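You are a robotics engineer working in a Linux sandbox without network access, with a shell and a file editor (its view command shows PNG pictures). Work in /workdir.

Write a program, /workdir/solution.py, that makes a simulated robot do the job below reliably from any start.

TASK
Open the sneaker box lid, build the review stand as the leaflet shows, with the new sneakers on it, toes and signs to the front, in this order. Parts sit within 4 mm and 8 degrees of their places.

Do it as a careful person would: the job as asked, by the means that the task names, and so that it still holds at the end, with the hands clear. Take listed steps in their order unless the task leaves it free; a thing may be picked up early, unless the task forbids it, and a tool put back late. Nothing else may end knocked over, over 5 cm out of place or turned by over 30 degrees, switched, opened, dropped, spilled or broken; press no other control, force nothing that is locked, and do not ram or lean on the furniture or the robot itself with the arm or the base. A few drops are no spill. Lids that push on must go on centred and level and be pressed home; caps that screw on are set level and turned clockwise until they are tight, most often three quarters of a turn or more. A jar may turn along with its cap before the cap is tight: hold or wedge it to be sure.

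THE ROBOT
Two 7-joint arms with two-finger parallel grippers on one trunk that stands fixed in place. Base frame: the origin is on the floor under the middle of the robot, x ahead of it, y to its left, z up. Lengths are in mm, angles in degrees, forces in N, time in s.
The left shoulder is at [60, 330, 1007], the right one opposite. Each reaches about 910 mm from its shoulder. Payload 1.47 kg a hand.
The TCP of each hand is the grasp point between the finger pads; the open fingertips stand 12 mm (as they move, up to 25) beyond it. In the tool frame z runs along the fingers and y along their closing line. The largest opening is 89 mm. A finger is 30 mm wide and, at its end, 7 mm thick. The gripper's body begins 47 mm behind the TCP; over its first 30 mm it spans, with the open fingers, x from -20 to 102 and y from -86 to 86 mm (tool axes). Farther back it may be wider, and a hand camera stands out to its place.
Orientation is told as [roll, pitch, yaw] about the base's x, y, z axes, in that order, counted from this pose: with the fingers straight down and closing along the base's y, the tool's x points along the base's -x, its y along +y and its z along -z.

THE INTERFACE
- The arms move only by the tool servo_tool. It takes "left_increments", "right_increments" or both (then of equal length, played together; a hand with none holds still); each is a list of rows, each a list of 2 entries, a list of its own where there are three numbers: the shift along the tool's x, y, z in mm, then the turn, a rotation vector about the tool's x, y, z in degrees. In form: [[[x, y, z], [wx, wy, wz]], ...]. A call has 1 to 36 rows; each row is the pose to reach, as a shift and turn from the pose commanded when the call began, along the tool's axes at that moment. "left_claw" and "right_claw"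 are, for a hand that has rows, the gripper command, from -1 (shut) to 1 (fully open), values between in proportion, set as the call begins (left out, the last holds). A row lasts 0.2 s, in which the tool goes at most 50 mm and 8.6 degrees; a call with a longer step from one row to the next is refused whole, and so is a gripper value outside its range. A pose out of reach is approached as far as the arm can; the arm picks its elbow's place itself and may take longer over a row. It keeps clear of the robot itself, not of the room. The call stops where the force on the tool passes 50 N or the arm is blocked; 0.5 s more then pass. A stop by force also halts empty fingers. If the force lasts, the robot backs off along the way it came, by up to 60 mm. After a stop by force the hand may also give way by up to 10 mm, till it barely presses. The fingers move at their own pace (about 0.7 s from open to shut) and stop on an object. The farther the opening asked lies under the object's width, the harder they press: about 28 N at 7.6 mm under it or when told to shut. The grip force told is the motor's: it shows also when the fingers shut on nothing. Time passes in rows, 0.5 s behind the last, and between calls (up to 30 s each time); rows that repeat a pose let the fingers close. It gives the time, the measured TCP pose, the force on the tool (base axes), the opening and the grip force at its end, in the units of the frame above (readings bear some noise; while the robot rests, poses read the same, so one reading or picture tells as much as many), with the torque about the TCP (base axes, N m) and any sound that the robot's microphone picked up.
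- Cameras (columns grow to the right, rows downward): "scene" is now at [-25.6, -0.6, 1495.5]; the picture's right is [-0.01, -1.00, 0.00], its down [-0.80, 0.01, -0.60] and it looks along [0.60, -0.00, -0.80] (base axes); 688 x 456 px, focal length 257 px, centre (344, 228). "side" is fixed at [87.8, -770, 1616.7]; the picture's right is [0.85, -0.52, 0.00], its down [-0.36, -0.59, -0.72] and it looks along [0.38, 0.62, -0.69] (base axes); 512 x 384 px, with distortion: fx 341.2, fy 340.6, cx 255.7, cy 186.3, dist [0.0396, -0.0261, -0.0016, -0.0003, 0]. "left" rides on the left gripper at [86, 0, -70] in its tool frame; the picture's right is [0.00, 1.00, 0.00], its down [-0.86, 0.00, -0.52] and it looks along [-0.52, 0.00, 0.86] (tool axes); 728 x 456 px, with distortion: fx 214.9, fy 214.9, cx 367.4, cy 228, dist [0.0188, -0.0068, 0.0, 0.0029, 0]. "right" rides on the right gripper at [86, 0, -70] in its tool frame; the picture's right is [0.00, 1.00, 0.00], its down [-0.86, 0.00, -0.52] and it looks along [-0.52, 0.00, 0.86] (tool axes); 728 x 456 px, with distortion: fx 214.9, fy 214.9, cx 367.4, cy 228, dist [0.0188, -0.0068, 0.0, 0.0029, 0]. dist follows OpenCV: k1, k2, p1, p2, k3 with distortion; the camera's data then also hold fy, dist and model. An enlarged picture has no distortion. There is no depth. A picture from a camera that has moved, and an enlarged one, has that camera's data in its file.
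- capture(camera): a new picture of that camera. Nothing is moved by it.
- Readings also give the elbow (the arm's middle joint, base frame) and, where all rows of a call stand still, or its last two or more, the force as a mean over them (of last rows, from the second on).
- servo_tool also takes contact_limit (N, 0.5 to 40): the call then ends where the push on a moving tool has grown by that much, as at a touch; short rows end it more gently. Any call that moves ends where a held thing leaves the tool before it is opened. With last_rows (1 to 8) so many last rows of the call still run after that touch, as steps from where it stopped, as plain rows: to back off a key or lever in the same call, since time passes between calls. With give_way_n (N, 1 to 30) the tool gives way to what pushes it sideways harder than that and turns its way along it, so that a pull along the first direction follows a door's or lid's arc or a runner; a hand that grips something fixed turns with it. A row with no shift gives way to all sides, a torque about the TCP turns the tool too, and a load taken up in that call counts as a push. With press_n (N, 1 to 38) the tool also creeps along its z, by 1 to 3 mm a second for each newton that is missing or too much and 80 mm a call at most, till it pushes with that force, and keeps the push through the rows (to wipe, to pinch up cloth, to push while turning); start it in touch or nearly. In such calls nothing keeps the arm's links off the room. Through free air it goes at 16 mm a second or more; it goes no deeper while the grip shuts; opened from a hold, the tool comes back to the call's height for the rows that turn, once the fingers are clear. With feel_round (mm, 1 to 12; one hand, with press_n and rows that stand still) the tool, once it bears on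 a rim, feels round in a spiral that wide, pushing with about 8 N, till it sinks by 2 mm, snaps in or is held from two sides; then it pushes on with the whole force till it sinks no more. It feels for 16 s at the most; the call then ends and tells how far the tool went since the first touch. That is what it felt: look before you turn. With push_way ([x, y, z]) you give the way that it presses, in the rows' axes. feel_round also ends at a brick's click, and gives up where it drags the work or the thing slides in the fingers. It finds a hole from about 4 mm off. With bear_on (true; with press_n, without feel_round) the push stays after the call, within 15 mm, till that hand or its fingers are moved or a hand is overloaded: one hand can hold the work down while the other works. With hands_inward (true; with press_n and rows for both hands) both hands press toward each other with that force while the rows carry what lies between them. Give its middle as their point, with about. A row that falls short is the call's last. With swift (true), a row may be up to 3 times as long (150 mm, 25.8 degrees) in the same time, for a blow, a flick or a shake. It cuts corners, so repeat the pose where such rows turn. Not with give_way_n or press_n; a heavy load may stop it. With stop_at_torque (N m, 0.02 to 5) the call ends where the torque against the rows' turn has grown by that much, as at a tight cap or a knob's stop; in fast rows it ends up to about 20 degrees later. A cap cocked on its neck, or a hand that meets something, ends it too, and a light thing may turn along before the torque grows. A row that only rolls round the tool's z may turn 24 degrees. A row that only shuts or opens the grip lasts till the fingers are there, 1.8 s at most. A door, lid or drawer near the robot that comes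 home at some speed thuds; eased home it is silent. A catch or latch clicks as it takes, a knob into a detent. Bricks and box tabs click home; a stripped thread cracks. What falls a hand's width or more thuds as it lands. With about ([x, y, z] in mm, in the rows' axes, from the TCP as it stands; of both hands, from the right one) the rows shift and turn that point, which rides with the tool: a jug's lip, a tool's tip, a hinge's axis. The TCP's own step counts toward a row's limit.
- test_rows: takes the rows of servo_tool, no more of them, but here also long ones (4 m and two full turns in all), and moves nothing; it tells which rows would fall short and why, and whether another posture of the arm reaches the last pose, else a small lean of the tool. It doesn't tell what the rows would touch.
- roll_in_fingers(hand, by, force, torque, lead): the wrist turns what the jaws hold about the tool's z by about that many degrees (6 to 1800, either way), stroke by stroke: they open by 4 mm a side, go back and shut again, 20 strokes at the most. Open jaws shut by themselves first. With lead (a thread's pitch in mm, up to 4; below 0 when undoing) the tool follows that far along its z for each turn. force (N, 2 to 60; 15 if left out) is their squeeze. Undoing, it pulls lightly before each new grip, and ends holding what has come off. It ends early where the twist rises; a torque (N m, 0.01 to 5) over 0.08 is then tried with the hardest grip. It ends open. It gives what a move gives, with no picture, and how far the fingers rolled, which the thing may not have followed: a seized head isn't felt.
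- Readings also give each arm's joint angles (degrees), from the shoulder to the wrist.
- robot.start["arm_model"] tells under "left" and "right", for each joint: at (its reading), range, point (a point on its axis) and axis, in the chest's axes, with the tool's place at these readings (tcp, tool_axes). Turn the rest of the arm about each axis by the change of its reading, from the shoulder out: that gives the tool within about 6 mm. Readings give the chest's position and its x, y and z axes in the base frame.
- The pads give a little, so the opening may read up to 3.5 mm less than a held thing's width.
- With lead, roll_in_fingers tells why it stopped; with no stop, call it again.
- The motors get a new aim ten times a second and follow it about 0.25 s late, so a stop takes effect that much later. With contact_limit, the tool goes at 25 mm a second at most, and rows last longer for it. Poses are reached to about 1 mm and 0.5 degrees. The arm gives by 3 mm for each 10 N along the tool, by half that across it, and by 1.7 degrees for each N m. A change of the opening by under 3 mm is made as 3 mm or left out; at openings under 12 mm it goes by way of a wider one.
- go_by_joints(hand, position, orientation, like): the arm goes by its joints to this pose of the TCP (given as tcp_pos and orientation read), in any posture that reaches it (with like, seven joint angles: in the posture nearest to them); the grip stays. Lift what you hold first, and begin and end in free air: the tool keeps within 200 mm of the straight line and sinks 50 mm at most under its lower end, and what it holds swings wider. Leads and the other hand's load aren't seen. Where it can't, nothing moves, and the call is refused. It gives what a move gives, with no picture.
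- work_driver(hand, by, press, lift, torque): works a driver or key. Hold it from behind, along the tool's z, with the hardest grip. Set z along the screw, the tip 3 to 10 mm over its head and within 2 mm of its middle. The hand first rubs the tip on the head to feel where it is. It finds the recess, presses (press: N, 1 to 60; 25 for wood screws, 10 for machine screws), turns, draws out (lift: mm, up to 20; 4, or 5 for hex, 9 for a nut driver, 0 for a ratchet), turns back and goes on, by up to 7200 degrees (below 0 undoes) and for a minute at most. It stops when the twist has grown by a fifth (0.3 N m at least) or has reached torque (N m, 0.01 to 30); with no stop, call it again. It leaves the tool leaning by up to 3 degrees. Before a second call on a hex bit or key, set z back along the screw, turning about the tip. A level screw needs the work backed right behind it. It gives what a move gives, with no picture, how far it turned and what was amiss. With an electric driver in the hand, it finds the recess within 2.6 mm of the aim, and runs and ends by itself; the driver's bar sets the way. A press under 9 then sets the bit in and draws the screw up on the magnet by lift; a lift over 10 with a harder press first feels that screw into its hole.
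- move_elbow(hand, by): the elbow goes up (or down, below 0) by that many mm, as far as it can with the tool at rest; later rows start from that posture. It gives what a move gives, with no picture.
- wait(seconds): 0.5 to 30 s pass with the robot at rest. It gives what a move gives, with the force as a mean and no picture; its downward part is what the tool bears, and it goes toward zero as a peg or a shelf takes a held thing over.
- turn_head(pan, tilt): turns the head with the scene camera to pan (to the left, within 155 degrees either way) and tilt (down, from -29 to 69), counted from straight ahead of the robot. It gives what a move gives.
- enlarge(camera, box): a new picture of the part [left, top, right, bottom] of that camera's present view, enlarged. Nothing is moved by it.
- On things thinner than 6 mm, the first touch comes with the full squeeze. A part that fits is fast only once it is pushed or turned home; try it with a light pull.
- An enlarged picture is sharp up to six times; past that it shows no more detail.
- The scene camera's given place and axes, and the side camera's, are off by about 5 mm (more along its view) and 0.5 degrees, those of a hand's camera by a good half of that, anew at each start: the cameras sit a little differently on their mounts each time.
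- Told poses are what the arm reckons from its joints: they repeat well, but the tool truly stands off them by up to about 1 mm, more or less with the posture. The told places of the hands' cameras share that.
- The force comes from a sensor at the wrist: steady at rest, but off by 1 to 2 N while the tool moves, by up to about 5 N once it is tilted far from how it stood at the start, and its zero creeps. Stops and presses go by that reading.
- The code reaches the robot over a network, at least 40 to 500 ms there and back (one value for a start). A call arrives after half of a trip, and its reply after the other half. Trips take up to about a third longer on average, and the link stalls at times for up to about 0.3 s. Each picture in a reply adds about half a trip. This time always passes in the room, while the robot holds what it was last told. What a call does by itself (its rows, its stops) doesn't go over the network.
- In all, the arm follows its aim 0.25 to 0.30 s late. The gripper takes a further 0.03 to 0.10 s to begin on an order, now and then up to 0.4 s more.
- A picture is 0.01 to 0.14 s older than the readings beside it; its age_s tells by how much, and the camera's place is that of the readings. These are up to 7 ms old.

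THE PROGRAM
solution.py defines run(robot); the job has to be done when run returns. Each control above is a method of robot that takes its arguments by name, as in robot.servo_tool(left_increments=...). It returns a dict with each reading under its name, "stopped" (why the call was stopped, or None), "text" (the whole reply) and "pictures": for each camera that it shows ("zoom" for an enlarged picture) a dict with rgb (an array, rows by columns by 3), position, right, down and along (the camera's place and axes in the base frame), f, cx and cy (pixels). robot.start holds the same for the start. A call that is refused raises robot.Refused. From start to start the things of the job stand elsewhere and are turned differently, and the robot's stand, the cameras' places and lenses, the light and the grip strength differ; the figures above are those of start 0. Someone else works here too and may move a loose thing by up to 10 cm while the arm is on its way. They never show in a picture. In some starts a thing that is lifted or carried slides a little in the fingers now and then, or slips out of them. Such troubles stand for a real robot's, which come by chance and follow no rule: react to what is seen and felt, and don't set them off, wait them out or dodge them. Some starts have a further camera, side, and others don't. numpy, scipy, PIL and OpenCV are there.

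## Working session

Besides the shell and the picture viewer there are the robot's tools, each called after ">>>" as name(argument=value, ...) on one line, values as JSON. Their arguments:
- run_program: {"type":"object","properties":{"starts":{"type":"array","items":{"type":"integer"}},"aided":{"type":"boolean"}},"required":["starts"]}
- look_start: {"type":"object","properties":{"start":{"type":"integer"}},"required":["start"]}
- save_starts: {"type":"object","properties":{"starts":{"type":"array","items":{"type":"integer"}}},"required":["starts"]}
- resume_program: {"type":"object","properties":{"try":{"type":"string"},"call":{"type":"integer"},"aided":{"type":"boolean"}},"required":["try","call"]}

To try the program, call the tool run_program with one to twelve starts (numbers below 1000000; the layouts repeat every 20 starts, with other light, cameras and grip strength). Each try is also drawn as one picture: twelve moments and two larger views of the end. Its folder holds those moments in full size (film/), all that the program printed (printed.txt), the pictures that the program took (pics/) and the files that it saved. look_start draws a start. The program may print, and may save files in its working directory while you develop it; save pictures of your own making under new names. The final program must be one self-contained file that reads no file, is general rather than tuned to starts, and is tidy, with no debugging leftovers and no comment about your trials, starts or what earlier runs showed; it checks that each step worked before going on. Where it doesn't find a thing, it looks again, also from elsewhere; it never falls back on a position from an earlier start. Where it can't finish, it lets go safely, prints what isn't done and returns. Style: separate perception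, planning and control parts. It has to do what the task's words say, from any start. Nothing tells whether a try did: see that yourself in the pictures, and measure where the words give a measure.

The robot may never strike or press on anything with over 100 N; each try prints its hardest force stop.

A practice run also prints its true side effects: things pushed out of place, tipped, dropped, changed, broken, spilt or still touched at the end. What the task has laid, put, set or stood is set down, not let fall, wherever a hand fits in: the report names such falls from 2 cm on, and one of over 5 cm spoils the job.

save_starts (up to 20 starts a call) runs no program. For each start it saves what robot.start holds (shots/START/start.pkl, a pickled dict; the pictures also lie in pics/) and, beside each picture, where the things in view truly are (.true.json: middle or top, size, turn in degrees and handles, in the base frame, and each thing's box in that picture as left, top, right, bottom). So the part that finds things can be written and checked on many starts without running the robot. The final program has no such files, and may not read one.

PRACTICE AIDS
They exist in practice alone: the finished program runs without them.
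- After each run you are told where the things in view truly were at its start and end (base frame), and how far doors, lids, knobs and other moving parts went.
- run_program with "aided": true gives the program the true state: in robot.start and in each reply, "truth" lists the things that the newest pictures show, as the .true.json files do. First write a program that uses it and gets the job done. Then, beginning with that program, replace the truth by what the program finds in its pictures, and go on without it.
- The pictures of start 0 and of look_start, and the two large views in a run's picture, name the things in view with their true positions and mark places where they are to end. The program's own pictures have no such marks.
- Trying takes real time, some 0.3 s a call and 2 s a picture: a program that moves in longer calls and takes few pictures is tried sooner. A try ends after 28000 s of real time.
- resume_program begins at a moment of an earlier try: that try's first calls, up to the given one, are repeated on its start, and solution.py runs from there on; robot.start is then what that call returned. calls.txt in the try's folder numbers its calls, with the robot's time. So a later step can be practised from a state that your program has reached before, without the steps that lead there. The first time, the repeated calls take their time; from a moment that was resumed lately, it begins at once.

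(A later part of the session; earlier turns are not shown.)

```bash
cd /workdir && cat src/a_geometry.py src/b_models.py
```

```text
"""Open a sneaker box, build the review stand of the leaflet and put the sneakers on it.

Parts of this file: geometry, models of the things, perception, planning, control, the job.
Lengths are in mm and angles in degrees; a pose is a 4 x 4 matrix in the robot's base frame.
"""
import collections
import contextlib
import functools
import itertools

import cv2
import numpy as np
from scipy.sparse.csgraph import dijkstra
from scipy.spatial import ConvexHull
from scipy.spatial.transform import Rotation

# ======================================================================================
# Geometry
# ======================================================================================

EX, EY, EZ = np.eye(3)


def turn(vector):
    """Rotation matrix of a rotation vector."""
    return cv2.Rodrigues(np.radians(np.asarray(vector, float)))[0]


def turn_vector(matrix):
    return Rotation.from_matrix(matrix[:3, :3]).as_rotvec(degrees=True)


def rx(angle):
    return turn([angle, 0, 0])


def ry(angle):
    return turn([0, angle, 0])


def rz(angle):
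    return turn([0, 0, angle])


def pose(position=(0, 0, 0), rotation=None):
    result = np.eye(4)
    result[:3, 3] = position
    if rotation is not None:
        result[:3, :3] = rotation
    return result


def inverse(frame):
    return np.linalg.inv(frame)


def apply(frame, points):
    return np.asarray(points, float) @ frame[:3, :3].T + frame[:3, 3]


def shifted(frame, shift):
    return pose(frame[:3, 3] + shift, frame[:3, :3])


def raised(frame, height):
    return shifted(frame, height * EZ)


def turned(frame, rotation, about):
    """The pose after a rotation, given in base axes, about a point."""
    return pose(about + rotation @ (frame[:3, 3] - about), rotation @ frame[:3, :3])


def apart(first, second):
    """Distance and angle between two poses."""
    cosine = (np.sum(first[:3, :3] * second[:3, :3]) - 1) / 2
    return np.linalg.norm(first[:3, 3] - second[:3, 3]), np.degrees(np.arccos(np.clip(cosine, -1, 1)))


def between(first, second, share):
    twist = turn_vector(first[:3, :3].T @ second[:3, :3])
    return pose(first[:3, 3] + share * (second[:3, 3] - first[:3, 3]), first[:3, :3] @ turn(share * twist))


def evenly(corners, step, angle=8.0):
    """Poses after the first corner, through the others, at most a step and an angle apart."""
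    path = []
    for start, end in zip(corners, corners[1:]):
        distance, twist = apart(start, end)
        if distance > 0.01 or twist > 0.01:
            count = int(np.ceil(max(distance / step, twist / angle)))
            path += [between(start, end, k / count) for k in range(1, count + 1)]
    return path or [corners[-1]]


def swept(points, frames):
    return np.vstack([apply(frame, points) for frame in frames])


def wrap(angle):
    return (angle + 180) % 360 - 180


def heading(frame):
    return np.degrees(np.arctan2(frame[1, 0], frame[0, 0]))


def lean(frame):
    return np.degrees(np.arccos(np.clip(frame[2, 2], -1, 1)))


def unit(vectors):
    vectors = np.asarray(vectors, float)
    return vectors / np.maximum(np.linalg.norm(vectors, axis=-1, keepdims=True), 1e-9)


def grid(*axes):
    return np.stack(np.meshgrid(*axes, indexing="ij"), -1).reshape(-1, len(axes)).astype(float)


def along(corners, step):
    """Points and directions at even steps along a line of straight pieces."""
    corners = np.asarray(corners, float)
    points, ways = [], []
    for start, end in zip(corners, corners[1:]):
        count = max(1, round(np.linalg.norm(end - start) / step))
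        points.append(start + np.outer((np.arange(count) + 0.5) / count, end - start))
        ways.append(np.tile(unit(end - start), (count, 1)))
    return np.vstack(points), np.vstack(ways)


class Solid:
    """A convex body, given by its corners."""

    def __init__(self, corners):
        self.corners = np.asarray(corners, float)
        planes = ConvexHull(self.corners).equations
        planes = planes[np.unique(planes.round(4) + 0.0, axis=0, return_index=True)[1]]
        self.normals, self.offsets = planes[:, :3], planes[:, 3]

    def distance(self, points):
        """Below zero inside; outside never more than the true distance."""
        return (points @ self.normals.T + self.offsets).max(-1)

    def blocks(self, eye, points, margin):
        """Which points the body, grown by the margin, hides from the eye."""
        start = self.normals @ eye + self.offsets - margin
        slope = (points - eye) @ self.normals.T
        slope[np.abs(slope) < 1e-9] = 1e-9
        crossing = -start / slope
        enters = np.where(slope < 0, crossing, 0).max(1)
        leaves = np.where(slope > 0, crossing, 1).min(1)
        return np.maximum(enters, 0) < np.minimum(leaves, 1)

    def edges(self):
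        on_face = np.abs(self.corners @ self.normals.T + self.offsets) < 1e-3
        pairs = itertools.combinations(range(len(self.corners)), 2)
        return [self.corners[[i, j]] for i, j in pairs if (on_face[i] & on_face[j]).sum() >= 2]

    def surface(self, step):
        """Points on the corners, edges and faces, about a step apart."""
        lattice = grid(*(np.arange(low, high + step, step) for low, high in
                         zip(self.corners.min(0), self.corners.max(0))))
        depths = lattice @ self.normals.T + self.offsets
        lattice -= depths.max(1, keepdims=True) * self.normals[depths.argmax(1)]
        on_faces = lattice[(np.abs(depths.max(1)) <= step / 2) & (self.distance(lattice) < 0.01)]
        return np.vstack([self.corners, on_faces] + [along(ends, step)[0] for ends in self.edges()])


def block(xs, ys, zs):
    return Solid(grid(xs, ys, zs))


def stack(*layers):
    """A solid through centred rectangles, each given as half x, half y and height."""
    return Solid(np.vstack([grid((-x, x), (-y, y), (z,)) for x, y, z in layers]))


def rectangle(x, y, half_x, half_y, z):
    return [(x + i * half_x, y + j * half_y, z) for i, j in ((1, 1), (-1, 1), (-1, -1), (1, -1), (1, 1))]


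def rounded(half_x, half_y, radius, z):
    line = [(i * (half_x - radius) + radius * np.cos(a), j * (half_y - radius) + radius * np.sin(a), z)
            for k, (i, j) in enumerate(((1, 1), (-1, 1), (-1, -1), (1, -1)))
            for a in np.radians(90 * k + np.array([0, 30, 60, 90]))]
    return line + line[:1]


def mirrored(half):
    """A line, or a set of corners, continued on the other side of y = 0."""
    return [(x, -y, z) for x, y, z in half[::-1]] + list(half[half[0][1] == 0:])


class Shape:
    """Solids, and the lines that a picture shows of them, as points with directions.

    Lines still count as seen when they lie as deep in the solids as sunk tells. A line with a bulge
    is one side of a round tube: it shows that far beside its points.
    """

    def __init__(self, solids, step=3.0, lines=None, sunk=0.25, bulges=None):
        self.solids, self.sunk = solids, sunk
        self.corners = np.vstack([solid.corners for solid in solids])
        self.low, self.high = self.corners.min(0), self.corners.max(0)
        self.middle = (self.low + self.high) / 2
        self.radius = np.linalg.norm(self.corners - self.middle, axis=1).max()
        samples = self.own_edges(step) if lines is None else [along(line, step) for line in lines]
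        self.points, self.ways = (np.vstack([np.zeros((0, 3))] + [sample[k] for sample in samples]) for k in (0, 1))
        self.bulges = np.repeat(bulges, [len(points) for points, _ in samples]) if bulges else 0 * self.points[:, 0]

    def own_edges(self, step):
        """The solids' edges, without seams that lie inside the shape or flat on it."""
        ring = np.radians(np.arange(7.5, 360, 15))
        samples = []
        for ends in (ends for solid in self.solids for ends in solid.edges()):
            if np.linalg.norm(ends[1] - ends[0]) < 4:
                continue
            points, ways = along(ends, step)
            across = np.linalg.svd(ways[:1])[2][1:]
            probes = points[:, None] + 0.3 * np.c_[np.cos(ring), np.sin(ring)] @ across
            inside = (self.distance(probes) < 0).sum(1)
            keep = (np.abs(inside - 12) > 1) & (inside < 22)
            samples.append((points[keep], ways[keep]))
        return samples

    def distance(self, points):
        return np.min([solid.distance(points) for solid in self.solids], axis=0)

    def blocks(self, eye, points, margin):
        return np.any([solid.blocks(eye, points, margin) for solid in self.solids], axis=0)

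    def lines_from(self, eye, most=10000):
        """The points and directions of the lines as they show to the eye."""
        points, ways, bulges = (values[::len(values) // most + 1] for values in (self.points, self.ways, self.bulges))
        points = points + bulges[:, None] * unit(np.cross(ways, points - eye))
        seen = ~self.blocks(eye, points, -self.sunk) | (bulges != 0)
        return points[seen], ways[seen]


def joined(members):
    """One shape out of several, each given with its pose."""
    whole = Shape([Solid(apply(frame, solid.corners)) for shape, frame in members for solid in shape.solids],
                  lines=[], sunk=max(shape.sunk for shape, _ in members))
    whole.points = np.vstack([apply(frame, shape.points) for shape, frame in members])
    whole.ways = np.vstack([shape.ways @ frame[:3, :3].T for shape, frame in members])
    whole.bulges = np.concatenate([shape.bulges for shape, _ in members])
    return whole


# ======================================================================================
# Models: the hand, the fixtures and the parts
# ======================================================================================

FULL_GAP = 88.8
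CAMERA, SIGHT = np.array([86.0, 0, -70]), ry(-19) @ EZ  # in the tool's frame; the sight passes the fingers


def fingertip(gap):
    """How far beyond the TCP the fingertips stand at this opening."""
    return np.sqrt(55 ** 2 - (gap / 2 - 9) ** 2) - 30.04


@functools.cache
def hand_shape(gap):
    """The gripper with its camera and wrist, in the tool's frame; the fingers come first."""
    inner, tip = gap / 2, fingertip(gap)
    swing = np.radians(40.15) - np.arcsin((inner - 9) / 55)
    knuckle = (35 + 51 * np.cos(swing) - 20 * np.sin(swing), -91 + 51 * np.sin(swing) + 20 * np.cos(swing))
    finger = [(inner, tip), (inner + 7, tip), (inner + 13, tip - 9), (inner + 15, tip - 47), (inner, tip - 42)]
    links = [(inner + 2, tip - 45), (inner + 15, tip - 42), (inner + 32, tip - 58), knuckle, (40, -98), (10, -78)]
    solids = [Solid([(x, side * y, z) for y, z in outline for x in (-half, half)])
              for outline, half in ((finger, 15.5), (links, 9)) for side in (1, -1)]
    bracket = np.vstack([grid((30, 44), (-7, 7), (-128, -116)), grid((80, 95), (-7, 7), (-95, -85))])
    solids += [stack((21, 35, -45), (22, 49, -55), (36, 50, -134), (40, 40, -160)),
               block((-54, -30), (-16, 16), (-117, -77)), block((73, 108), (-13, 13), (-97, -60)),
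               Solid(bracket), Solid(rounded(45, 45, 44, -150) + rounded(45, 45, 44, -290))]
    return Shape(solids, lines=[])


@functools.cache
def hand_points(gap):
    solids = hand_shape(gap).solids
    return np.vstack([solid.surface(step) for solid, step in zip(solids, [7, 7] + [12] * 6 + [18])])


class Grip:
    """A way to hold a part: a point between the pads, the closing line, the width there, how far
    behind the fingertips the point may lie, and how much this grip is disliked. A grip that
    reaches into a hollow has one way in, given as a turn about the closing line."""

    def __init__(self, point, axis, width, depths, dislike=0.0, way_in=None):
        self.point, self.axis = np.array(point, float), np.array(axis, float)
        self.width, self.depths, self.dislike, self.way_in = width, depths, dislike, way_in


class Kind:
    """A sort of thing. Twins are poses that are the same to the job; likes have the same outline
    but show the ink, a patch of print, elsewhere."""

    def __init__(self, name, shape, colours=(), twins=(), grips=(), likes=(), ink=None):
        self.name, self.shape, self.colours, self.grips, self.ink = name, shape, colours, grips, ink
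        self.twins, self.likes = [np.eye(4), *twins], [np.eye(4), *likes]

    def skin(self):
        step = max(8, self.shape.radius / 12)
        points = np.vstack([self.shape.corners] + [solid.surface(step) for solid in self.shape.solids])
        return points[np.unique(np.round(2 * points / step), axis=0, return_index=True)[1]]

    def steady(self):
        """The ways that it lies safely on a level top, as poses over the origin."""
        filling = grid(*(np.linspace(low, high, 42)[1::2] for low, high in zip(self.shape.low, self.shape.high)))
        centre = filling[self.shape.distance(filling) < 0].mean(0)
        hull, ups = Solid(self.shape.corners), []
        for normal in hull.normals[np.argsort(hull.normals[:, 2])]:
            sideways = np.linalg.svd(normal[None])[2][1:]
            pulls = normal + 0.12 * np.vstack([sideways, -sideways])
            falls = -(hull.normals @ centre + hull.offsets) / np.maximum(pulls @ hull.normals.T, 1e-9)
            known = any((twin[:3, :3] @ up) @ normal < -0.99 for twin in self.twins for up in ups)
            if np.all(hull.normals[falls.argmin(1)] @ normal > 0.999) and not known:
                ups.append(-normal)
        return [self.lying(up) for up in ups]

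    def rests(self):
        """The poses in which it may be found, upright first."""
        return [np.eye(4)] + [rest for rest in self.steady if lean(rest) > 1]

    def lying(self, up):
        if up[2] > 0.999:
            return np.eye(4)
        rotation = Rotation.align_vectors([EZ], [up])[0].as_matrix()
        return pose((*-(rotation @ self.shape.middle)[:2], -(self.shape.corners @ up).min()), rotation)


class Thing:
    """A thing in its pose, with the things that move along with it."""

    def __init__(self, kind, frame):
        self.kind, self.frame, self.riders = kind, frame, []

    def move(self, frame):
        change = frame @ inverse(self.frame)
        self.frame = frame
        for rider in self.riders:
            rider.frame = change @ rider.frame

    @property
    def middle(self):
        return apply(self.frame, self.kind.shape.middle)

    @property
    def corners(self):
        return apply(self.frame, self.kind.shape.corners)


def distances(points, things, enough):
    """How far each point is from the nearest thing, up to what is enough."""
    result, low, high = np.full(len(points), float(enough)), points.min(0) - enough, points.max(0) + enough
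    for thing in things:
        shape, corners = thing.kind.shape, thing.corners
        if np.all(corners.min(0) < high) and np.all(corners.max(0) > low):
            local = apply(inverse(thing.frame), points)
            near = ((local > shape.low - enough) & (local < shape.high + enough)).all(1)
            if near.any():
                result[near] = np.minimum(result[near], shape.distance(local[near]))
    return result


def clearance(points, things, enough=25.0):
    return distances(points, things, enough).min()


def bar(name, length, colour, heights):
    ends = stack((6.5, 6.5, 0), (8, 8, 1.5), (8, 8, length - 1.5), (6.5, 6.5, length))
    quarters = [pose(rotation=rz(angle)) for angle in (0, 90, 180, 270)]
    twins = quarters[1:] + [quarter @ pose((0, 0, length), rx(180)) for quarter in quarters]
    grips = [Grip((0, 0, z), axis, 16, (7, 13, 20), dislike) for axis in (EX, EY)
             for height, dislike in heights for z in {height, length - height}]
    return Kind(name, Shape([ends], 2.5 if length < 100 else 4), [colour], twins, grips)


def lips(front, back, outer):
    """The two raised sides of a rest."""
    return [Solid([(x, side * y, z) for xs, ys, z in (((front, back), (outer - 4, outer), 25),
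                                                       ((front + 3, back - 3), (outer - 1.6, outer), 33))
                   for x in xs for y in ys]) for side in (1, -1)]


SOCKET = block((-14, 14), (-14, 14), (0, 18))
HALF_TURN = pose(rotation=rz(180))

SHORT_POST = bar("short post", 50, "metal", [(45, 2), (41, 0), (36, 0)])
LONG_POST = bar("long post", 90, "metal", [(76, 0), (62, 0)])
MAST = bar("mast", 190, "black", [(170, 3), (150, 0), (120, 0)])
PLATE = Kind("score plate", Shape([block((-2.4, 2.4), (-34.8, 34.8), (0, 44))], 2.5),
             ["white"], likes=[HALF_TURN, pose((0, 0, 44), rx(180)), pose((0, 0, 44), ry(180))],
             ink=grid([-2.6], range(-18, 19), range(25, 37, 2)),
             grips=[Grip((0, y, 38), EX, 5, (8, 12), abs(y)) for y in (0, -7, 7)] + [Grip((0, 0, 36), EY, 70, (6, 11), 15)])
TOE_REST = Kind("toe rest", Shape([SOCKET, block((-21, 21), (-52, 52), (18, 25))] + lips(-21, 21, 52)),
                ["white"], [HALF_TURN], [Grip((0, 0, 21.5), EX, 42, (7, 12))])
HEEL_REST = Kind("heel rest", Shape([SOCKET, block((-24, 23.5), (-40, 40), (18, 25)),
                                     block((23, 28), (-36, 36), (18, 25)), block((27, 30.5), (-36, 36), (21.6, 39))]
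                                    + lips(-24, 23.5, 40)),
                 ["red"],
                 grips=[Grip((0, 0, 25), EY, 80, (8, 14)), Grip((3.25, 0, 23), EX, 54.5, (8, 13), 5)])
SIGN = Kind("title sign", Shape([block((-14, 14), (-14, 14), (0, 17)), block((-4, 4), (-60, 60), (17, 67))]),
            ["yellow"], likes=[HALF_TURN], ink=grid([-4.1], range(-48, 49, 2), range(40, 57, 2)),
            grips=[Grip((0, 0, 52), EX, 8, (10, 18))])

# A right sneaker, toe toward -x. The seams, the collar and the bulk are given for one side.
SOLE = [(124.2, 0, 5), (120.4, -14, 8), (111.5, -25.5, 7), (96.5, -31.3, 5), (22, -31.2, 1), (-10, -34.8, 2),
        (-42, -42.7, 4), (-65, -43.8, 5), (-93.5, -36.3, 12), (-113, -25.7, 14.5), (-121.7, -15, 15.5), (-125, -2, 18),
        (-120, 9.5, 17), (-109.7, 22, 15.5), (-90, 34.3, 10.7), (-67.5, 42.3, 8), (-42.7, 44.3, 6.5), (-9.6, 42, 7),
        (28, 36.3, 3), (65, 32.5, 6), (97, 31.5, 6), (112, 24.5, 7), (120.4, 14, 8), (124.2, 0, 5)]
MUDGUARD = [(73, -30, 42), (38, -27.5, 45.5), (9, -30.2, 42), (-31, -38.4, 32.7), (-57.5, -40, 26.7), (-82.6, -35.3, 26.2),
            (-101.2, -27.4, 36.7), (-112, -16, 43.7), (-114, -3.3, 44.8), (-109.6, 10.4, 41.8), (-98.3, 23.2, 34.6),
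            (-81.7, 33.3, 26.4), (-57, 39.4, 27), (-31, 40, 33), (9.5, 35.5, 41.4), (42.5, 31.2, 44.5), (73, 29, 42)]
SEAMS = [[(-54.7, 0, 63.2), (-54.8, 13, 61.9), (-54.9, 22.2, 56.7), (-7, 22.2, 60.8), (36, 22.5, 66.9)],
         [(-5.6, 23.2, 61), (-20.7, 29.7, 52.6), (-33.2, 23.4, 57.9), (-33.1, 33.1, 47.9), (-20.5, 37, 43.3),
          (0, 30.4, 54.1), (20.3, 34.2, 45.8), (42, 28.8, 56.7), (62.4, 29.6, 48.3), (80.5, 26.8, 57)],
         [(7, 24.5, 61), (20.6, 30, 55.1), (37.7, 24.9, 64.1)], [(115.3, 0, 62.7), (113.9, 6.6, 61.9), (110, 7.1, 71.8)],
         [(120.9, 0, 24.3), (116.8, 13, 25), (108.4, 23, 23.6), (95.2, 27.6, 23.3), (65.2, 29.9, 23.8), (73.6, 28.4, 41),
          (84.7, 24, 62.8)]]
COLLAR = [(109, 0, 80.6), (106.2, 8.8, 78.6), (99, 15.9, 74.4), (88.6, 20.9, 70.1), (75.5, 23.4, 67), (60.8, 23.2, 67.4),
          (48.4, 20.3, 70.9)]
BULK = [(-60, 40, 0), (-10, 33, 0), (25, 30, 0), (110, 20, 0), (-123, 7, 31), (-102, 13, 51), (-78, 15, 58), (-10, 8, 72),
        (24, 8, 79), (50, 24, 72), (74, 28, 68), (100, 20, 76), (113, 7, 83)]
TONGUE = [(26, 19, 66), (42, 19, 66), (33, 17, 87), (42, 15, 90)]


def sneaker(name, foot):
    """A sneaker is held by the wall of its collar; foot is 1 for the right one and -1 for the left."""
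    lines = ([np.multiply(line, (1, foot, 1)) for line in (SOLE, MUDGUARD)]
             + [np.multiply(line, (1, side, 1)) for line in SEAMS for side in (1, -1)])
    hull = np.vstack(lines + [mirrored(BULK)])
    solids = [Solid(hull[(hull[:, 0] > low) & (hull[:, 0] < high)]) for low, high in ((-126, -7), (-21, 39), (20, 126))]
    shape = Shape(solids + [Solid(mirrored(TONGUE))], 4, lines + 2 * [mirrored(COLLAR)], 2.5, [0] * len(lines) + [4.5, -4.5])
    grips = [Grip((x, side * (34.9 - 0.15 * x), z), rz(-5.5 * side) @ rx(5.5 * side) @ EY, 8, (14,), way_in=-tilt)
             for x, z, tilt in ((66, 52, 0), (74, 56, 15), (82, 60, 30), (84, 64, 40)) for side in (1, -1)]
    return Kind(name, shape, ["purple", "yellow"], grips=grips)


SHOES = (sneaker("right sneaker", 1), sneaker("left sneaker", -1))

BOARD_TOP, BASE_TOP, HOLE_DEPTH, SOCKET_DEPTH = 716, 24, 18, 15
HOLES = {"short": [(98, 62), (-34, 62)], "long": [(98, -62), (-34, -62)], "mast": [(108, 0)]}
SLOT = (-108, 0)


def base_lines():
    """The outline, and both rims of each opening's chamfer."""
    openings = [(*SLOT, 2.7, 35.2)] + [(*hole, 8.2, 8.2) for holes in HOLES.values() for hole in holes]
    return [rounded(130, 120, 12, BASE_TOP)] + [rectangle(x, y, half_x + wider, half_y + wider, BASE_TOP - 1.5 + wider)
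                                                for x, y, half_x, half_y in openings for wider in (0, 1.5)]


BASE = Kind("base", Shape([Solid(rounded(130, 120, 12, 0) + rounded(130, 120, 12, BASE_TOP))], 4, base_lines(), 2),
            ["walnut"])
MAT = Kind("work board", Shape([block((-150, 150), (-450, 450), (-6, 0))], 8, [rectangle(0, 0, 150, 450, 0)]))
RACK_HOLES = [(118, y) for y in range(-390, -189, 50)]
RACK = Kind("rack", Shape([block((100, 136), (-415, -165), (0, 18)), block((40, 64), (-427, -343), (0, 12))], 4,
                          [rectangle(118, -290, 18, 125, 18), rectangle(52, -385, 12, 42, 12)]
                          + [rectangle(*hole, 9.4, 9.4, 18) for hole in RACK_HOLES]))
BOARD = Kind("work board", joined([(MAT.shape, np.eye(4)), (RACK.shape, np.eye(4))]), ["grey"])
TABLE = Kind("table", Shape([block((-185, 700), (-640, 650), (-46, -6))], lines=[]))
CLUTTER = Kind("what stands behind", Shape([block((355, 700), (-640, 650), (-6, 200))], lines=[]))
LEAFLET = Kind("leaflet", Shape([Solid(mirrored([(-98, 211, 0), (-98, 211, 3), (52, 211, 262), (98, 211, 0)]))], 8,
                                [mirrored([(-98, 0, 3), (-98, 211, 3), (52, 211, 262), (52, 0, 262)])]), ["white"])
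BOX = Kind("box", Shape([block((-141.5, 141.5), (-110.5, 110.5), (84, 120)), block((-138, 138), (-105.5, 110.5), (0, 85))], 6),
           ["purple"])
OPEN_BOX = Kind("open box", Shape([block((-138, 138), (-105.5, 110.5), (0, 3))]
                                  + [block((-138, 138), (y, y + 2.5), (0, 119)) for y in (-105.5, 108)]
                                  + [block((x, x + 2.5), (-105.5, 110.5), (0, 119)) for x in (-138, 135.5)], 5,
                                  [rectangle(0, 2.5, 138 - thinner, 108 - thinner, 119) for thinner in (0, 2.5)]))
HINGE, LID_OPEN, LID_GAP = np.array([0, 110.5, 120]), 165, 75
LID = Kind("lid", Shape([block((-141.5, 141.5), (-221, 0), (-3, 0)), block((-141.5, 141.5), (-221, -218), (-36, 0))]
                        + [block((x, x + 3), (-221, 0), (-36, 0)) for x in (-141.5, 138.5)], 6,
                        [[(141.5, -10, -36), (141.5, -221, -36), (-141.5, -221, -36), (-141.5, -10, -36)]]))

FLOORS = (TABLE, MAT, BASE, OPEN_BOX)
PARTS = {SIGN: 1, HEEL_REST: 2, TOE_REST: 2, PLATE: 1, MAST: 1, LONG_POST: 2, SHORT_POST: 2}


class Step:
    """A picture of the leaflet: a part, its seat on the base, how deep it goes in, and the steps that it sits on.

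    The play tells how far the seated part can shift along and turn about the seat's axes.
    """

    def __init__(self, name, kind, spot, height, depth, play, under=()):
        self.name, self.kind, self.seat = name, kind, pose((*spot, height))
        self.depth, self.play, self.under = depth, play, under


def leaflet_steps():
    floor = BASE_TOP - HOLE_DEPTH

    def in_hole(name, kind, spot):
        return Step(name, kind, spot, floor, HOLE_DEPTH, (0.4, 0.4, 0.1, 1, 1, 1))

    def on_top(name, kind, post):
        height = floor + post.kind.shape.high[2] - SOCKET_DEPTH
        return Step(name, kind, post.seat[:2, 3], height, SOCKET_DEPTH, (1.5, 1.5, 0.1, 1.5, 1.5, 2), [post])

    posts = [in_hole(f"{end} {kind.name}", kind, hole) for kind, holes in ((SHORT_POST, "short"), (LONG_POST, "long"))
             for end, hole in zip(("rear", "front"), HOLES[holes])]
    heels = [on_top(f"{foot} heel rest", HEEL_REST, post) for foot, post in zip(("right", "left"), posts[0::2])]
    toes = [on_top(f"{foot} toe rest", TOE_REST, post) for foot, post in zip(("right", "left"), posts[1::2])]
    shoes = [Step(kind.name, kind, (-1.2, heel.seat[1, 3]), heel.seat[2, 3] + 25, 14, (8, 8, 0.2, 0.5, 0.5, 5), [heel, toe])
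             for kind, heel, toe in zip(SHOES, heels, toes)]
    mast = in_hole("mast", MAST, HOLES["mast"][0])
    return [in_hole("score plate", PLATE, SLOT), *posts, *heels, *toes, *shoes, mast, on_top("title sign", SIGN, mast)]
```

```bash
cd /workdir && cat src/c_vision.py src/e_eyes.py
```

```text
# ======================================================================================
# Perception: pictures, and the fit of a shape to their edges
# ======================================================================================

COLOURS = {  # least and most of log(red / green), log(blue / green) and log(green)
    "metal": ((-0.05, -0.30, 3.0), (0.24, 0.05, 6.0)),
    "black": ((-0.05, -0.22, 3.0), (0.20, 0.05, 4.5)),
    "grey": ((-0.05, -0.24, 4.5), (0.19, 0.05, 5.3)),
    "white": ((-0.05, -0.24, 4.8), (0.20, 0.05, 6.0)),
    "red": ((0.42, -0.40, 3.0), (2.00, 0.10, 5.3)),
    "yellow": ((-0.05, -2.00, 4.3), (0.50, -0.42, 6.0)),
    "purple": ((0.05, 0.08, 3.0), (0.70, 0.90, 5.4)),
    "walnut": ((0.17, -0.38, 4.1), (0.45, -0.10, 5.0)),
}


def likeness(level, colours):
    """How well each pixel matches one of the colours, from 0 to 1."""
    values = np.stack([level[..., 0] - level[..., 1], level[..., 2] - level[..., 1], level[..., 1]], -1)
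    matches = [np.exp(-np.sum(((values - np.clip(values, *COLOURS[name])) / [0.06, 0.06, 0.2]) ** 2, -1))
               for name in colours]
    return np.max(matches, axis=0).astype(np.float32) if colours else np.ones(level.shape[:-1], np.float32)


class View:
    """An undistorted picture with the place of its camera."""

    def __init__(self, picture, camera, mounts):
        self.camera, self.mounts = camera, mounts
        self.rgb = picture["rgb"]
        self.focal, self.centre = picture["f"], np.array([picture["cx"], picture["cy"]])
        self.size = np.array(self.rgb.shape[1::-1])
        axes = Rotation.from_matrix(np.c_[picture["right"], picture["down"], picture["along"]]).as_matrix()
        self.told = pose(picture["position"], axes)
        self.level = cv2.GaussianBlur(np.log(self.rgb.astype(np.float32) + 20), (0, 0), 0.9)
        self.own = []

    @property
    def frame(self):
        return self.told @ self.mounts.get(self.camera, np.eye(4))

    @property
    def eye(self):
        return self.frame[:3, 3]

    def project(self, points):
        frame = self.frame
        local = (points - frame[:3, 3]) @ frame[:3, :3]
        return self.centre + self.focal * local[..., :2] / np.maximum(local[..., 2:], 1.0)

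    def in_front(self, corners):
        """Points that span the part of a convex body that lies in front of the camera."""
        depths = (corners - self.eye) @ self.frame[:3, 2] - 20
        ahead, behind = (index.ravel() for index in np.meshgrid(np.flatnonzero(depths > 0), np.flatnonzero(depths <= 0)))
        shares = depths[ahead] / (depths[ahead] - depths[behind])
        return np.vstack([corners[depths > 0], corners[ahead] + shares[:, None] * (corners[behind] - corners[ahead])])

    def scale(self, point):
        """Pixels to a millimetre at this point."""
        return self.focal / max((point - self.eye) @ self.frame[:3, 2], 1.0)

    def shows(self, points, screens=(), margin=1.0):
        """Which points lie in the picture and are hidden neither by the screens nor by the robot."""
        pixels = self.project(points)
        shown = np.all((pixels > 3) & (pixels < self.size - 4), axis=-1)
        for shape, frame in itertools.chain(screens, self.own):
            if shown.any():
                back = inverse(frame)
                shown[shown] = ~shape.blocks(apply(back, self.eye), apply(back, points[shown]), margin)
        return shown

    def read(self, image, pixels):
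        pixels = np.asarray(pixels, np.float32)
        return cv2.remap(image, pixels[..., 0], pixels[..., 1], cv2.INTER_LINEAR, borderMode=cv2.BORDER_REPLICATE)


class Trace:
    """The edges that one view shows near the lines of a thing; those beside its colour count most."""

    FAINT = 0.012

    def __init__(self, view, kind, frame, screens, reach):
        self.view, self.colours, self.scale = view, kind.colours, view.scale(apply(frame, kind.shape.middle))
        points, ways = kind.shape.lines_from(apply(inverse(frame), view.eye))
        pixels = view.project(apply(frame, points))
        runs = view.project(apply(frame, points + ways)) - pixels
        keep = view.shows(apply(frame, points), screens) & (np.linalg.norm(runs, axis=1) > 0.25 * self.scale)
        self.points, self.pixels, self.axes = points[keep], pixels[keep], np.abs(ways[keep]).argmax(1)
        self.normals = unit(runs[keep])[:, ::-1] * [1, -1]
        self.offsets = self.strengths = np.zeros((0, 1))
        if keep.any():
            self.find_edges(unit(runs[keep]), int(min(reach * self.scale + 4, 70)))

    def find_edges(self, ways, span):
        steps = np.arange(-span - 2, span + 3)
        lines = self.pixels[:, None] + steps[None, :, None] * self.normals[:, None]
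        spread = np.clip(0.6 * self.scale, 1, 2.5)
        rows = [self.view.read(self.view.level, lines + k * spread * ways[:, None]) for k in (-2, -1, 0, 1, 2)]
        profile = np.mean(rows, axis=0)
        across = np.linalg.norm(profile[:, 2:] - profile[:, :-2], axis=-1) / 2
        lengthwise = np.linalg.norm(rows[3] - rows[1], axis=-1)[:, 2:-2] / (2 * spread)
        before, here, after = across[:, :-2], across[:, 1:-1], across[:, 2:]
        peak = (here > before) & (here >= after) & (here > 1.5 * lengthwise)
        self.offsets = steps[2:-2] + np.clip((before - after) / np.minimum(2 * (before + after - 2 * here), -1e-9), -1, 1)
        tint = likeness(profile, self.colours)
        self.strengths = (peak * here ** 3 / (here ** 3 + self.FAINT ** 3)
                          * np.minimum(0.25 + np.maximum(tint[:, :-4], tint[:, 4:]), 1))

    def pull(self, frame, width):
        """For each point: how far off the edge lies, in pixels, and how sure that is."""
        now = np.sum((self.view.project(apply(frame, self.points)) - self.pixels) * self.normals, axis=1)
        misses = self.offsets - now[:, None]
        votes = self.strengths * np.exp(-0.5 * (misses / max(width * self.scale, 0.7)) ** 2)
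        total = votes.sum(1)
        return (votes * misses).sum(1) / (total + 1e-9), np.minimum(total, 1)

    def slopes(self, frame, pivot):
        """How the points move along their normals with the shape's pose and with the camera's mount."""
        camera = self.view.frame
        points = apply(frame, self.points)
        local = (points - camera[:3, 3]) @ camera[:3, :3]
        depth = -np.sum(self.normals * local[:, :2], axis=1) / local[:, 2]
        by_local = np.c_[self.normals, depth] * self.view.focal / local[:, 2:]
        by_point = by_local @ camera[:3, :3].T
        return (np.c_[by_point, np.radians(np.cross(points - pivot, by_point))],
                -np.c_[by_local, np.radians(np.cross(local, by_local))])


class Fit:
    """A pose, and a score from 0 to 1 that is high only if every view bears out the lines of every direction."""

    def __init__(self, frame, traces):
        self.frame, self.count = frame, sum(len(trace.points) for trace in traces)
        groups = [support[trace.axes == axis] for trace, support in ((one, one.pull(frame, 0.8)[1]) for one in traces)
                  for axis in set(trace.axes)]
        weights = np.sqrt([len(group) for group in groups] + [3])
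        self.score = np.exp(np.average(np.log([group.mean() + 0.06 for group in groups] + [0.2]), weights=weights))


def best_fit(fits):
    return max(fits, key=lambda fit: fit.score)


def plainer_fit(plain, free):
    """The fit with less freedom, unless the other one is clearly better."""
    return free if free.score > plain.score + 0.07 else plain


TIPPED = (30, 30, 6, 15, 15, 30)
FLAT = (30, 30, 1e-3, 1e-3, 1e-3, 30)
FIXED = (1e-3,) * 6
MOUNT_SPREAD = {"left": (5.0, 0.4), "right": (5.0, 0.4), "scene": (6.0, 0.6)}
TRUST = {"left": 1.0, "right": 1.0, "scene": 0.5}


def fit_kind(views, kind, frame, screens=(), spread=FLAT, reach=5.0, calibrate=(), basis=None):
    """Moves a thing until its lines lie on the pictures' edges.

    spread tells how far it may shift along and turn about the axes of the basis, or else about its
    middle; the cameras named in calibrate have their mounts fitted along with it.
    """
    axes = np.kron(np.eye(2), np.eye(3) if basis is None else basis[:3, :3])
    names = list(calibrate)
    stiffness = np.concatenate([spread] + [np.repeat(MOUNT_SPREAD[name], 3) for name in names]) ** -2.0
    moved = np.zeros(len(stiffness))
    mounts = views[0].mounts
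    for stage in (reach, max(reach / 2.5, 1.0), 0.8):
        traces = [trace for trace in (Trace(view, kind, frame, screens, 2 * stage) for view in views)
                  if len(trace.points)]
        for width in stage * np.array([0.9, 0.9, 0.7, 0.7, 0.55, 0.55, 0.4, 0.4]):
            pivot = apply(frame, kind.shape.middle) if basis is None else basis[:3, 3]
            matrix, vector = np.diag(stiffness), -stiffness * moved
            for trace in traces:
                misses, weights = trace.pull(frame, width)
                by_pose, by_mount = trace.slopes(frame, pivot)
                slopes = np.hstack([by_pose @ axes] + [by_mount * (name == trace.view.camera) for name in names])
                weights *= TRUST[trace.view.camera] * min(1.0, 40 / len(weights)) / (0.5 * trace.scale + 0.3) ** 2
                matrix += slopes.T @ (slopes * weights[:, None])
                vector += slopes.T @ (weights * misses)
            step = np.linalg.solve(matrix, vector)
            moved += step
            shift, twist = (axes @ step[:6]).reshape(2, 3)
            frame = shifted(turned(frame, turn(twist), pivot), shift)
            for name, change in zip(names, step[6:].reshape(-1, 6)):
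                mounts[name] = mounts.get(name, np.eye(4)) @ pose(change[:3], turn(change[3:]))
    return Fit(frame, traces)


class Eyes:
    """Takes enlarged pictures, and knows the cameras' mounts and what the robot hides from them."""

    def __init__(self, link, hands):
        self.link, self.hands, self.mounts = link, hands, {}
        self.plain = {name: View(link.robot.start["pictures"][name], name, {}) for name in ("scene", *hands)}
        self.riding = {side: inverse(hand.frame) @ self.plain[side].told for side, hand in hands.items()}

    def face(self, target):
        offset = target - self.plain["scene"].eye
        pan, tilt = np.degrees([np.arctan2(offset[1], offset[0]), np.arctan2(-offset[2], np.hypot(*offset[:2]))])
        self.link.call("turn_head", pan=float(pan), tilt=float(min(tilt, 68)))
        self.plain["scene"] = View(self.link.call("capture", camera="scene")["pictures"]["scene"], "scene", {})

    def look(self, camera, target, half):
        """A view of what lies within half a span of the target."""
        plain = self.plain[camera]
        if camera in self.hands:
            plain.told = self.hands[camera].frame @ self.riding[camera]
        reach = plain.size / 2 * np.clip(2 * half * plain.scale(target) / plain.size[1], 1 / 6, 1)
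        centre = np.clip(plain.project(target), reach, plain.size - reach)
        reply = self.link.call("enlarge", camera=camera, box=np.r_[centre - reach, centre + reach].round().astype(int).tolist())
        view = View(reply["pictures"]["zoom"], camera, self.mounts)
        for side, hand in self.hands.items():
            gripper = hand_shape(round(hand.gap))
            view.own += ([(Shape(gripper.solids[:5], lines=[]), hand.frame)] if side == camera else
                         [(gripper, hand.frame), (hand.arm.shape(hand.reading("joint angles")), np.eye(4))])
            if hand.load:
                view.own.append((hand.load.kind.shape, hand.frame @ hand.hold))
        return view
```

```bash
cd /workdir && cat src/d_search.py
```

```text
# ======================================================================================
# Perception: the search for things, and what is known of them
# ======================================================================================

class Evidence:
    """What a view tells at a coarse grain: edges by their direction, and likeness to a kind's colours.

    What the robot or a known thing covers, and what lies outside the picture, tells nothing.
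    """

    WAYS, UNKNOWN = 12, 0.3

    def __init__(self, view, kind, place, grain, known):
        self.view, self.kind = view, kind
        self.shrink = min(1.0, 2.5 / (grain * view.scale(place)))
        self.grain = max(grain * view.scale(place) * self.shrink, 1.5)
        level = cv2.resize(view.level, None, fx=self.shrink, fy=self.shrink, interpolation=cv2.INTER_AREA)
        self.size = np.array(level.shape[1::-1])
        covered = self.covered(known)
        self.layers = np.concatenate([self.edges(level, covered), likeness(level, kind.colours)[None]])
        self.layers[:-1, covered] = np.maximum(self.layers[:-1, covered], self.UNKNOWN)
        self.layers[-1, covered] = 0.6
        self.busy = self.layers[:-1].max(0) * ~covered

    def pixels(self, points):
        return (self.view.project(points) + 0.5) * self.shrink - 0.5

    def covered(self, known):
        mask = np.zeros(self.size[::-1], np.uint8)
        for shape, frame in [(thing.kind.shape, thing.frame) for thing in known if thing.kind not in BELOW] + self.view.own:
            for corners in filter(len, (self.view.in_front(apply(frame, solid.corners)) for solid in shape.solids)):
                cv2.fillConvexPoly(mask, cv2.convexHull(self.pixels(corners).astype(np.int32)), 1)
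        for thing in known:
            if thing.kind in BELOW:
                shape = thing.kind.shape
                shown = self.view.shows(apply(thing.frame, shape.points))
                ends = [self.pixels(apply(thing.frame, (shape.points + side * shape.ways)[shown])) for side in (-4, 4)]
                cv2.polylines(mask, list(np.stack(ends, 1).round().astype(np.int32)), False, 1)
        mask = cv2.dilate(mask, np.ones((int(self.grain) + 2,) * 2, np.uint8))
        mask[[0, -1]] = mask[:, [0, -1]] = 1
        return mask > 0

    def edges(self, level, covered):
        slope_x, slope_y = (cv2.Sobel(level, cv2.CV_32F, *order, scale=0.125) for order in ((1, 0), (0, 1)))
        plain, crossed = (slope_x ** 2 - slope_y ** 2).sum(-1), 2 * (slope_x * slope_y).sum(-1)
        strength, angle = np.hypot(plain, crossed) ** 0.5, np.arctan2(crossed, plain) / 2
        here = np.stack(np.meshgrid(*(np.arange(count) for count in self.size)), -1)
        step = np.stack([np.cos(angle), np.sin(angle)], -1)
        crest = strength >= np.maximum(self.view.read(strength, here + step), self.view.read(strength, here - step))
        strength = (crest & ~covered) * strength ** 3 / (strength ** 3 + (1.5 * Trace.FAINT) ** 3)
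        disc = cv2.getStructuringElement(cv2.MORPH_ELLIPSE, (2 * round(0.8 * self.grain) + 1,) * 2)
        layers = np.array([cv2.GaussianBlur(cv2.dilate(strength * np.cos(angle - k * np.pi / self.WAYS) ** 12, disc),
                                            (0, 0), 0.4 * self.grain) for k in range(self.WAYS)])
        return np.maximum(layers - 0.7 * layers.min(0), 0)

    def lookup(self, layer, places, offsets):
        """The layers' values at the offsets from each place."""
        frame = self.view.frame
        local = (((places - frame[:3, 3]) @ frame[:3, :3]).astype(np.float32).T[:, :, None]
                 + (offsets @ frame[:3, :3]).astype(np.float32).T[:, None])
        scale = np.float32(self.view.focal * self.shrink) / np.maximum(local[2], 1)
        column, row = (np.clip(local[k] * scale + np.float32((self.view.centre[k] + 0.5) * self.shrink),
                               0, self.size[k] - 1).astype(np.int32) for k in (0, 1))
        return self.layers.ravel()[(layer * self.size[1] + row) * self.size[0] + column]

    def promising(self, places, rest):
        """Which places show edges and the right colour nearby, or can't be seen."""
        middle = apply(rest, self.kind.shape.middle)
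        span = 2 * int(0.4 * self.kind.shape.radius * self.view.scale(places.mean(0)) * self.shrink) + 3
        tint = cv2.blur(self.layers[-1], (span // 2 + 1,) * 2)
        busy = cv2.dilate(np.maximum(self.busy, self.layers[:-1].min(0) >= self.UNKNOWN), np.ones((span, span)))
        return self.view.read(((tint > 0.25) & (busy > 0.4)).astype(np.float32), self.pixels(places + middle)[:, None])[:, 0] > 0.5

    def votes(self, places, frame):
        """For the shape, posed by the frame over each place: edge support, its weight, and colour."""
        shape, there = self.kind.shape, shifted(frame, places.mean(0))
        eye = apply(inverse(there), self.view.eye)
        points, ways = shape.lines_from(eye, 150)
        runs = self.view.project(apply(there, points + ways)) - self.view.project(apply(there, points))
        lengths = np.linalg.norm(runs, axis=1) / self.view.scale(there[:3, 3])
        layers = np.round(np.arctan2(runs[:, 0], -runs[:, 1]) * self.WAYS / np.pi).astype(np.int32) % self.WAYS
        skin = self.kind.skin[::len(self.kind.skin) // 60 + 1]
        inner = shape.middle + 0.85 * (skin[~shape.blocks(eye, skin, -shape.sunk)] - shape.middle)
        return (self.lookup(layers, places, apply(frame, points)) @ lengths, lengths.sum(),
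                self.lookup(self.WAYS, places, apply(frame, inner)).mean(1))


def search(evidence, kind, places, rest, headings):
    """The likeliest poses of a thing that rests in this way on one of the places, with their scores."""
    if kind is not BOARD:
        places = places[np.mean([one.promising(places, rest) for one in evidence], axis=0) > 0.7]
    tiles = np.unique(places[:, :2] // max(120, 2 * kind.shape.radius), axis=0, return_inverse=True)[1].ravel()
    found = []
    for tile in (places[tiles == k] for k in set(tiles)):
        for frame in (pose(rotation=rz(angle)) @ rest for angle in headings):
            support, weight, tint = (np.sum(column, axis=0) for column in zip(*(one.votes(tile, frame) for one in evidence)))
            scores = support / (weight + 1) * np.minimum(0.2 + tint / len(evidence), 1)
            for _ in range(3):
                found.append((scores.max(), shifted(frame, tile[scores.argmax()])))
                scores[np.linalg.norm(tile - tile[scores.argmax()], axis=1) < 0.5 * kind.shape.radius] = 0
    return found


def ink_seen(views, kind, frame, screens):
    """Above zero where the views show print on the kind's patch of ink, below zero where they show none."""
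    points, total = apply(frame, kind.ink), 0.0
    for view in views:
        facing = unit(view.eye - points[0]) @ -frame[:3, 0]
        shown = points[view.shows(points, screens)]
        if facing > 0.2 and len(shown) > len(points) / 2:
            brightness = view.read(view.level, view.project(shown)[None])[0, :, 1]
            total += facing * (min(np.ptp(np.percentile(brightness, [12, 85])), 0.7) - 0.3)
    return total


def facing(views, kind, frame, screens, loyalty=0.0):
    """Of the poses with the same outline, the one whose print lies where the views show it."""
    if kind.ink is None:
        return frame
    merits = [ink_seen(views, kind, frame @ like, screens) - loyalty * (k > 0) for k, like in enumerate(kind.likes)]
    return frame @ kind.likes[np.argmax(merits)]


BELOW = (TABLE, CLUTTER, MAT, RACK, BASE, OPEN_BOX)
SLIPS = [pose(7 * EZ), pose(rotation=ry(8)), pose(rotation=ry(-8))]


class World:
    """The things that have been found, and where they are."""

    SURE, LEAST, FAINT = 0.6, 0.42, 0.35

    def __init__(self, things=()):
        self.things = list(things)

    def add(self, kind, frame):
        self.things.append(Thing(kind, frame))
        return self.things[-1]

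    def remove(self, thing):
        self.things = self.others(thing)
        for carrier in self.things:
            carrier.riders = [rider for rider in carrier.riders if rider is not thing]

    def of(self, kind):
        return [thing for thing in self.things if thing.kind is kind]

    def others(self, *skipped):
        return [thing for thing in self.things if thing not in skipped]

    def screens(self, *skipped):
        return [(thing.kind.shape, thing.frame) for thing in self.others(*skipped)
                if thing.kind not in (TABLE, CLUTTER, MAT)]

    def floor(self, spots):
        """The spots, each lifted to the top that a thing would stand on there."""
        places = np.c_[spots, np.full(len(spots), np.nan)]
        for thing in self.things:
            if thing.kind in FLOORS:
                slab = thing.kind.shape.solids[0]
                top = thing.frame[2, 3] + slab.corners[:, 2].max()
                over = slab.distance(apply(inverse(thing.frame), np.c_[spots, np.full(len(spots), top - 1)])) < 0
                places[over, 2] = np.fmax(places[over, 2], top)
        return places[~np.isnan(places[:, 2])]

    def bears(self, kind, frame):
        """Whether one level top lies under all of a thing in this pose."""
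        corners = apply(frame, kind.shape.corners)
        under = self.floor(corners[:, :2])
        return len(under) == len(corners) and np.all(np.abs(under[:, 2] - corners[:, 2].min()) < 1)

    def candidates(self, views, kind, places, grain, rests, headings=None):
        """The best few poses of a search that differ from each other."""
        evidence = [Evidence(view, kind, places.mean(0), grain, self.things) for view in views]
        found = []
        for rest in rests:
            upright = [same for same in kind.twins + kind.likes[1:] if np.allclose(rest[2, :3] @ same[:3, :3], rest[2, :3])]
            reach = np.linalg.norm(apply(rest, kind.shape.corners)[:, :2], axis=1).max()
            span = 360 / len(upright)
            turns = np.linspace(0, span, int(span / min(np.degrees(1.8 * grain / reach), 15)) + 1, endpoint=False)
            found += search(evidence, kind, places, rest, turns if headings is None else headings)
        chosen = []
        for score, frame in sorted(found, key=lambda pair: -pair[0])[:300]:
            if len(chosen) < 16 and not any(self.alike(kind, frame, other, 4 * grain, 25) for _, other in chosen):
                chosen.append((score, frame))
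        return chosen

    @staticmethod
    def alike(kind, first, second, distance, angle):
        centre = pose(kind.shape.middle)
        return any(np.all(np.array(apart(first @ twin @ centre, second @ centre)) < (distance, angle))
                   for twin in kind.twins)

    def settle(self, views, kind, frame, skipped=(), reach=4.0, tipping=False):
        """The best pose near a guess: as it rests there or, where the pictures differ, tipped."""
        screens = self.screens(*skipped)
        best = best_fit(fit_kind(views, kind, frame, screens, FLAT, width) for width in (reach, 1.8))
        if tipping and best.score < self.SURE:
            centre = apply(frame, kind.shape.middle)
            tipped = best_fit(fit_kind(views, kind, turned(frame, turn(tip), centre), screens, TIPPED, reach + 1)
                              for tip in ((0, 0, 0), (13, 0, 0), (-13, 0, 0), (0, 13, 0), (0, -13, 0)))
            best = plainer_fit(best, tipped)
        return best

    def is_free(self, kind, frame):
        """Whether no known part lies where this one would."""
        core = kind.shape.middle + 0.6 * (kind.skin - kind.shape.middle)
        return clearance(apply(frame, core), [thing for thing in self.things if thing.kind.grips], 1) > 0

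    def fits(self, views, kind, places, rests, headings=None):
        """The fits of a search, the best first."""
        grain = float(np.clip(kind.shape.radius / 28, 3, 7))
        found = self.candidates(views, kind, places, grain, rests, headings)[:16 if kind in PARTS else 4]
        fits = [self.settle(views, kind, frame, reach=grain + 1, tipping=k < 4 and kind in (HEEL_REST, TOE_REST))
                for k, (_, frame) in enumerate(found)]
        return sorted(fits, key=lambda fit: -fit.score)

    def find(self, views, kind, count, places, rests, least=LEAST):
        """Adds things that the views show on the places until there are as many as the count."""
        for fit in self.fits(views, kind, places, rests) if len(self.of(kind)) < count else []:
            if len(self.of(kind)) < count and fit.score > least and self.is_free(kind, fit.frame):
                self.add(kind, facing(views, kind, fit.frame, self.screens()))

    def find_pair(self, views, places):
        """Adds both sneakers, if the views show two, and tells the feet apart by their lines."""
        self.find(views, SHOES[0], 2, places, SHOES[0].rests[:1])
        pair = self.of(SHOES[0])
        self.things = self.others(*pair)
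        if len(pair) == 2:
            def merit(fits):
                as_worn = apply(inverse(fits[0].frame), fits[1].frame[:3, 3])[1] < 0
                return fits[0].score + fits[1].score + 0.04 * as_worn

            orders = [[self.settle(views, kind, thing.frame) for kind, thing in zip(SHOES, order)] for order in (pair, pair[::-1])]
            for kind, fit in zip(SHOES, max(orders, key=merit)):
                self.add(kind, fit.frame)
        return len(pair)

    def fit_held(self, views, kind, tool, hold):
        """A part's pose in the tool's frame. It can slide and swing between the pads; a sneaker also squashes."""
        def fit(spread, reach, start=np.eye(4)):
            return fit_kind(views, kind, tool @ start @ hold, self.screens(), spread, reach, basis=tool)

        if kind in SHOES:
            squashes = [np.diag([1, share, 1, 1]) for share in (0.84, 0.855, 0.87, 0.885, 0.9, 0.93, 0.96, 1)]
            fits = {fit((3, 1.5, 3, 3, 5, 3), reach, squash): squash for squash in squashes for reach in (2, 5)}
            best = best_fit(fits)
            squash = fits[best]
            if best.score < self.SURE - 0.1:
                best = best_fit([best] + [fit((5, 1.5, 5, 3, 8, 3), 5, start @ squash) for start in SLIPS])
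            best.frame = best.frame @ inverse(hold) @ inverse(squash) @ hold
        else:
            slid = best_fit(fit((4, 0.3, 4, 0.3, 5, 0.3), reach, start) for start in [np.eye(4)] + SLIPS for reach in (2, 5))
            best = plainer_fit(fit((0.2, 0.1, 0.1, 0.1, 0.3, 0.1), 1.5), slid)
        return inverse(tool) @ best.frame if best.score > self.FAINT else None

    def track(self, views, thing, span=0):
        """Measures a thing anew, and looks for it within the span if it isn't plainly there; tells whether it was seen."""
        kind = thing.kind
        best = self.settle(views, kind, thing.frame, [thing], tipping=bool(kind.grips))
        if span and best.score < self.SURE:
            rest = World(self.others(thing, *thing.riders))
            spots = thing.frame[:2, 3] + grid(*[np.arange(-span, span + 1, max(3, kind.shape.radius / 35))] * 2)
            if kind.grips:
                rivals = [fit for fit in rest.fits(views, kind, rest.floor(spots), kind.rests) if rest.is_free(kind, fit.frame)]
            else:
                places = np.c_[spots, np.full(len(spots), thing.frame[2, 3])]
                rivals = rest.fits(views, kind, places, [np.eye(4)], heading(thing.frame) + np.arange(-40, 41, 4))
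            if rivals and rivals[0].score > best.score + 0.1:
                best = rivals[0]
                best.frame = facing(views, kind, best.frame, rest.screens())
        if best.score > self.LEAST:
            thing.move(best.frame)
        return best.score > self.LEAST

    def track_seated(self, views, thing, seat, play):
        """Measures a part that should sit in a seat, within this play; tells whether it was seen."""
        kind, screens = thing.kind, self.screens(thing)
        seated = best_fit(fit_kind(views, kind, seat, screens, play, reach, basis=seat) for reach in (2, 4))
        free = best_fit(fit_kind(views, kind, thing.frame, screens, (5, 5, 5, 4, 4, 4), reach) for reach in (2, 6))
        best = plainer_fit(seated, free)
        if best.score > self.FAINT:
            thing.frame = facing(views, kind, best.frame, screens, 0.15)
        return best.score > self.FAINT

    def tie(self, view, thing):
        """Corrects the camera of this one view by a thing whose pose is known."""
        view.mounts = dict(view.mounts)
        fit_kind([view], thing.kind, thing.frame, self.screens(thing), FIXED, 3, [view.camera])
```

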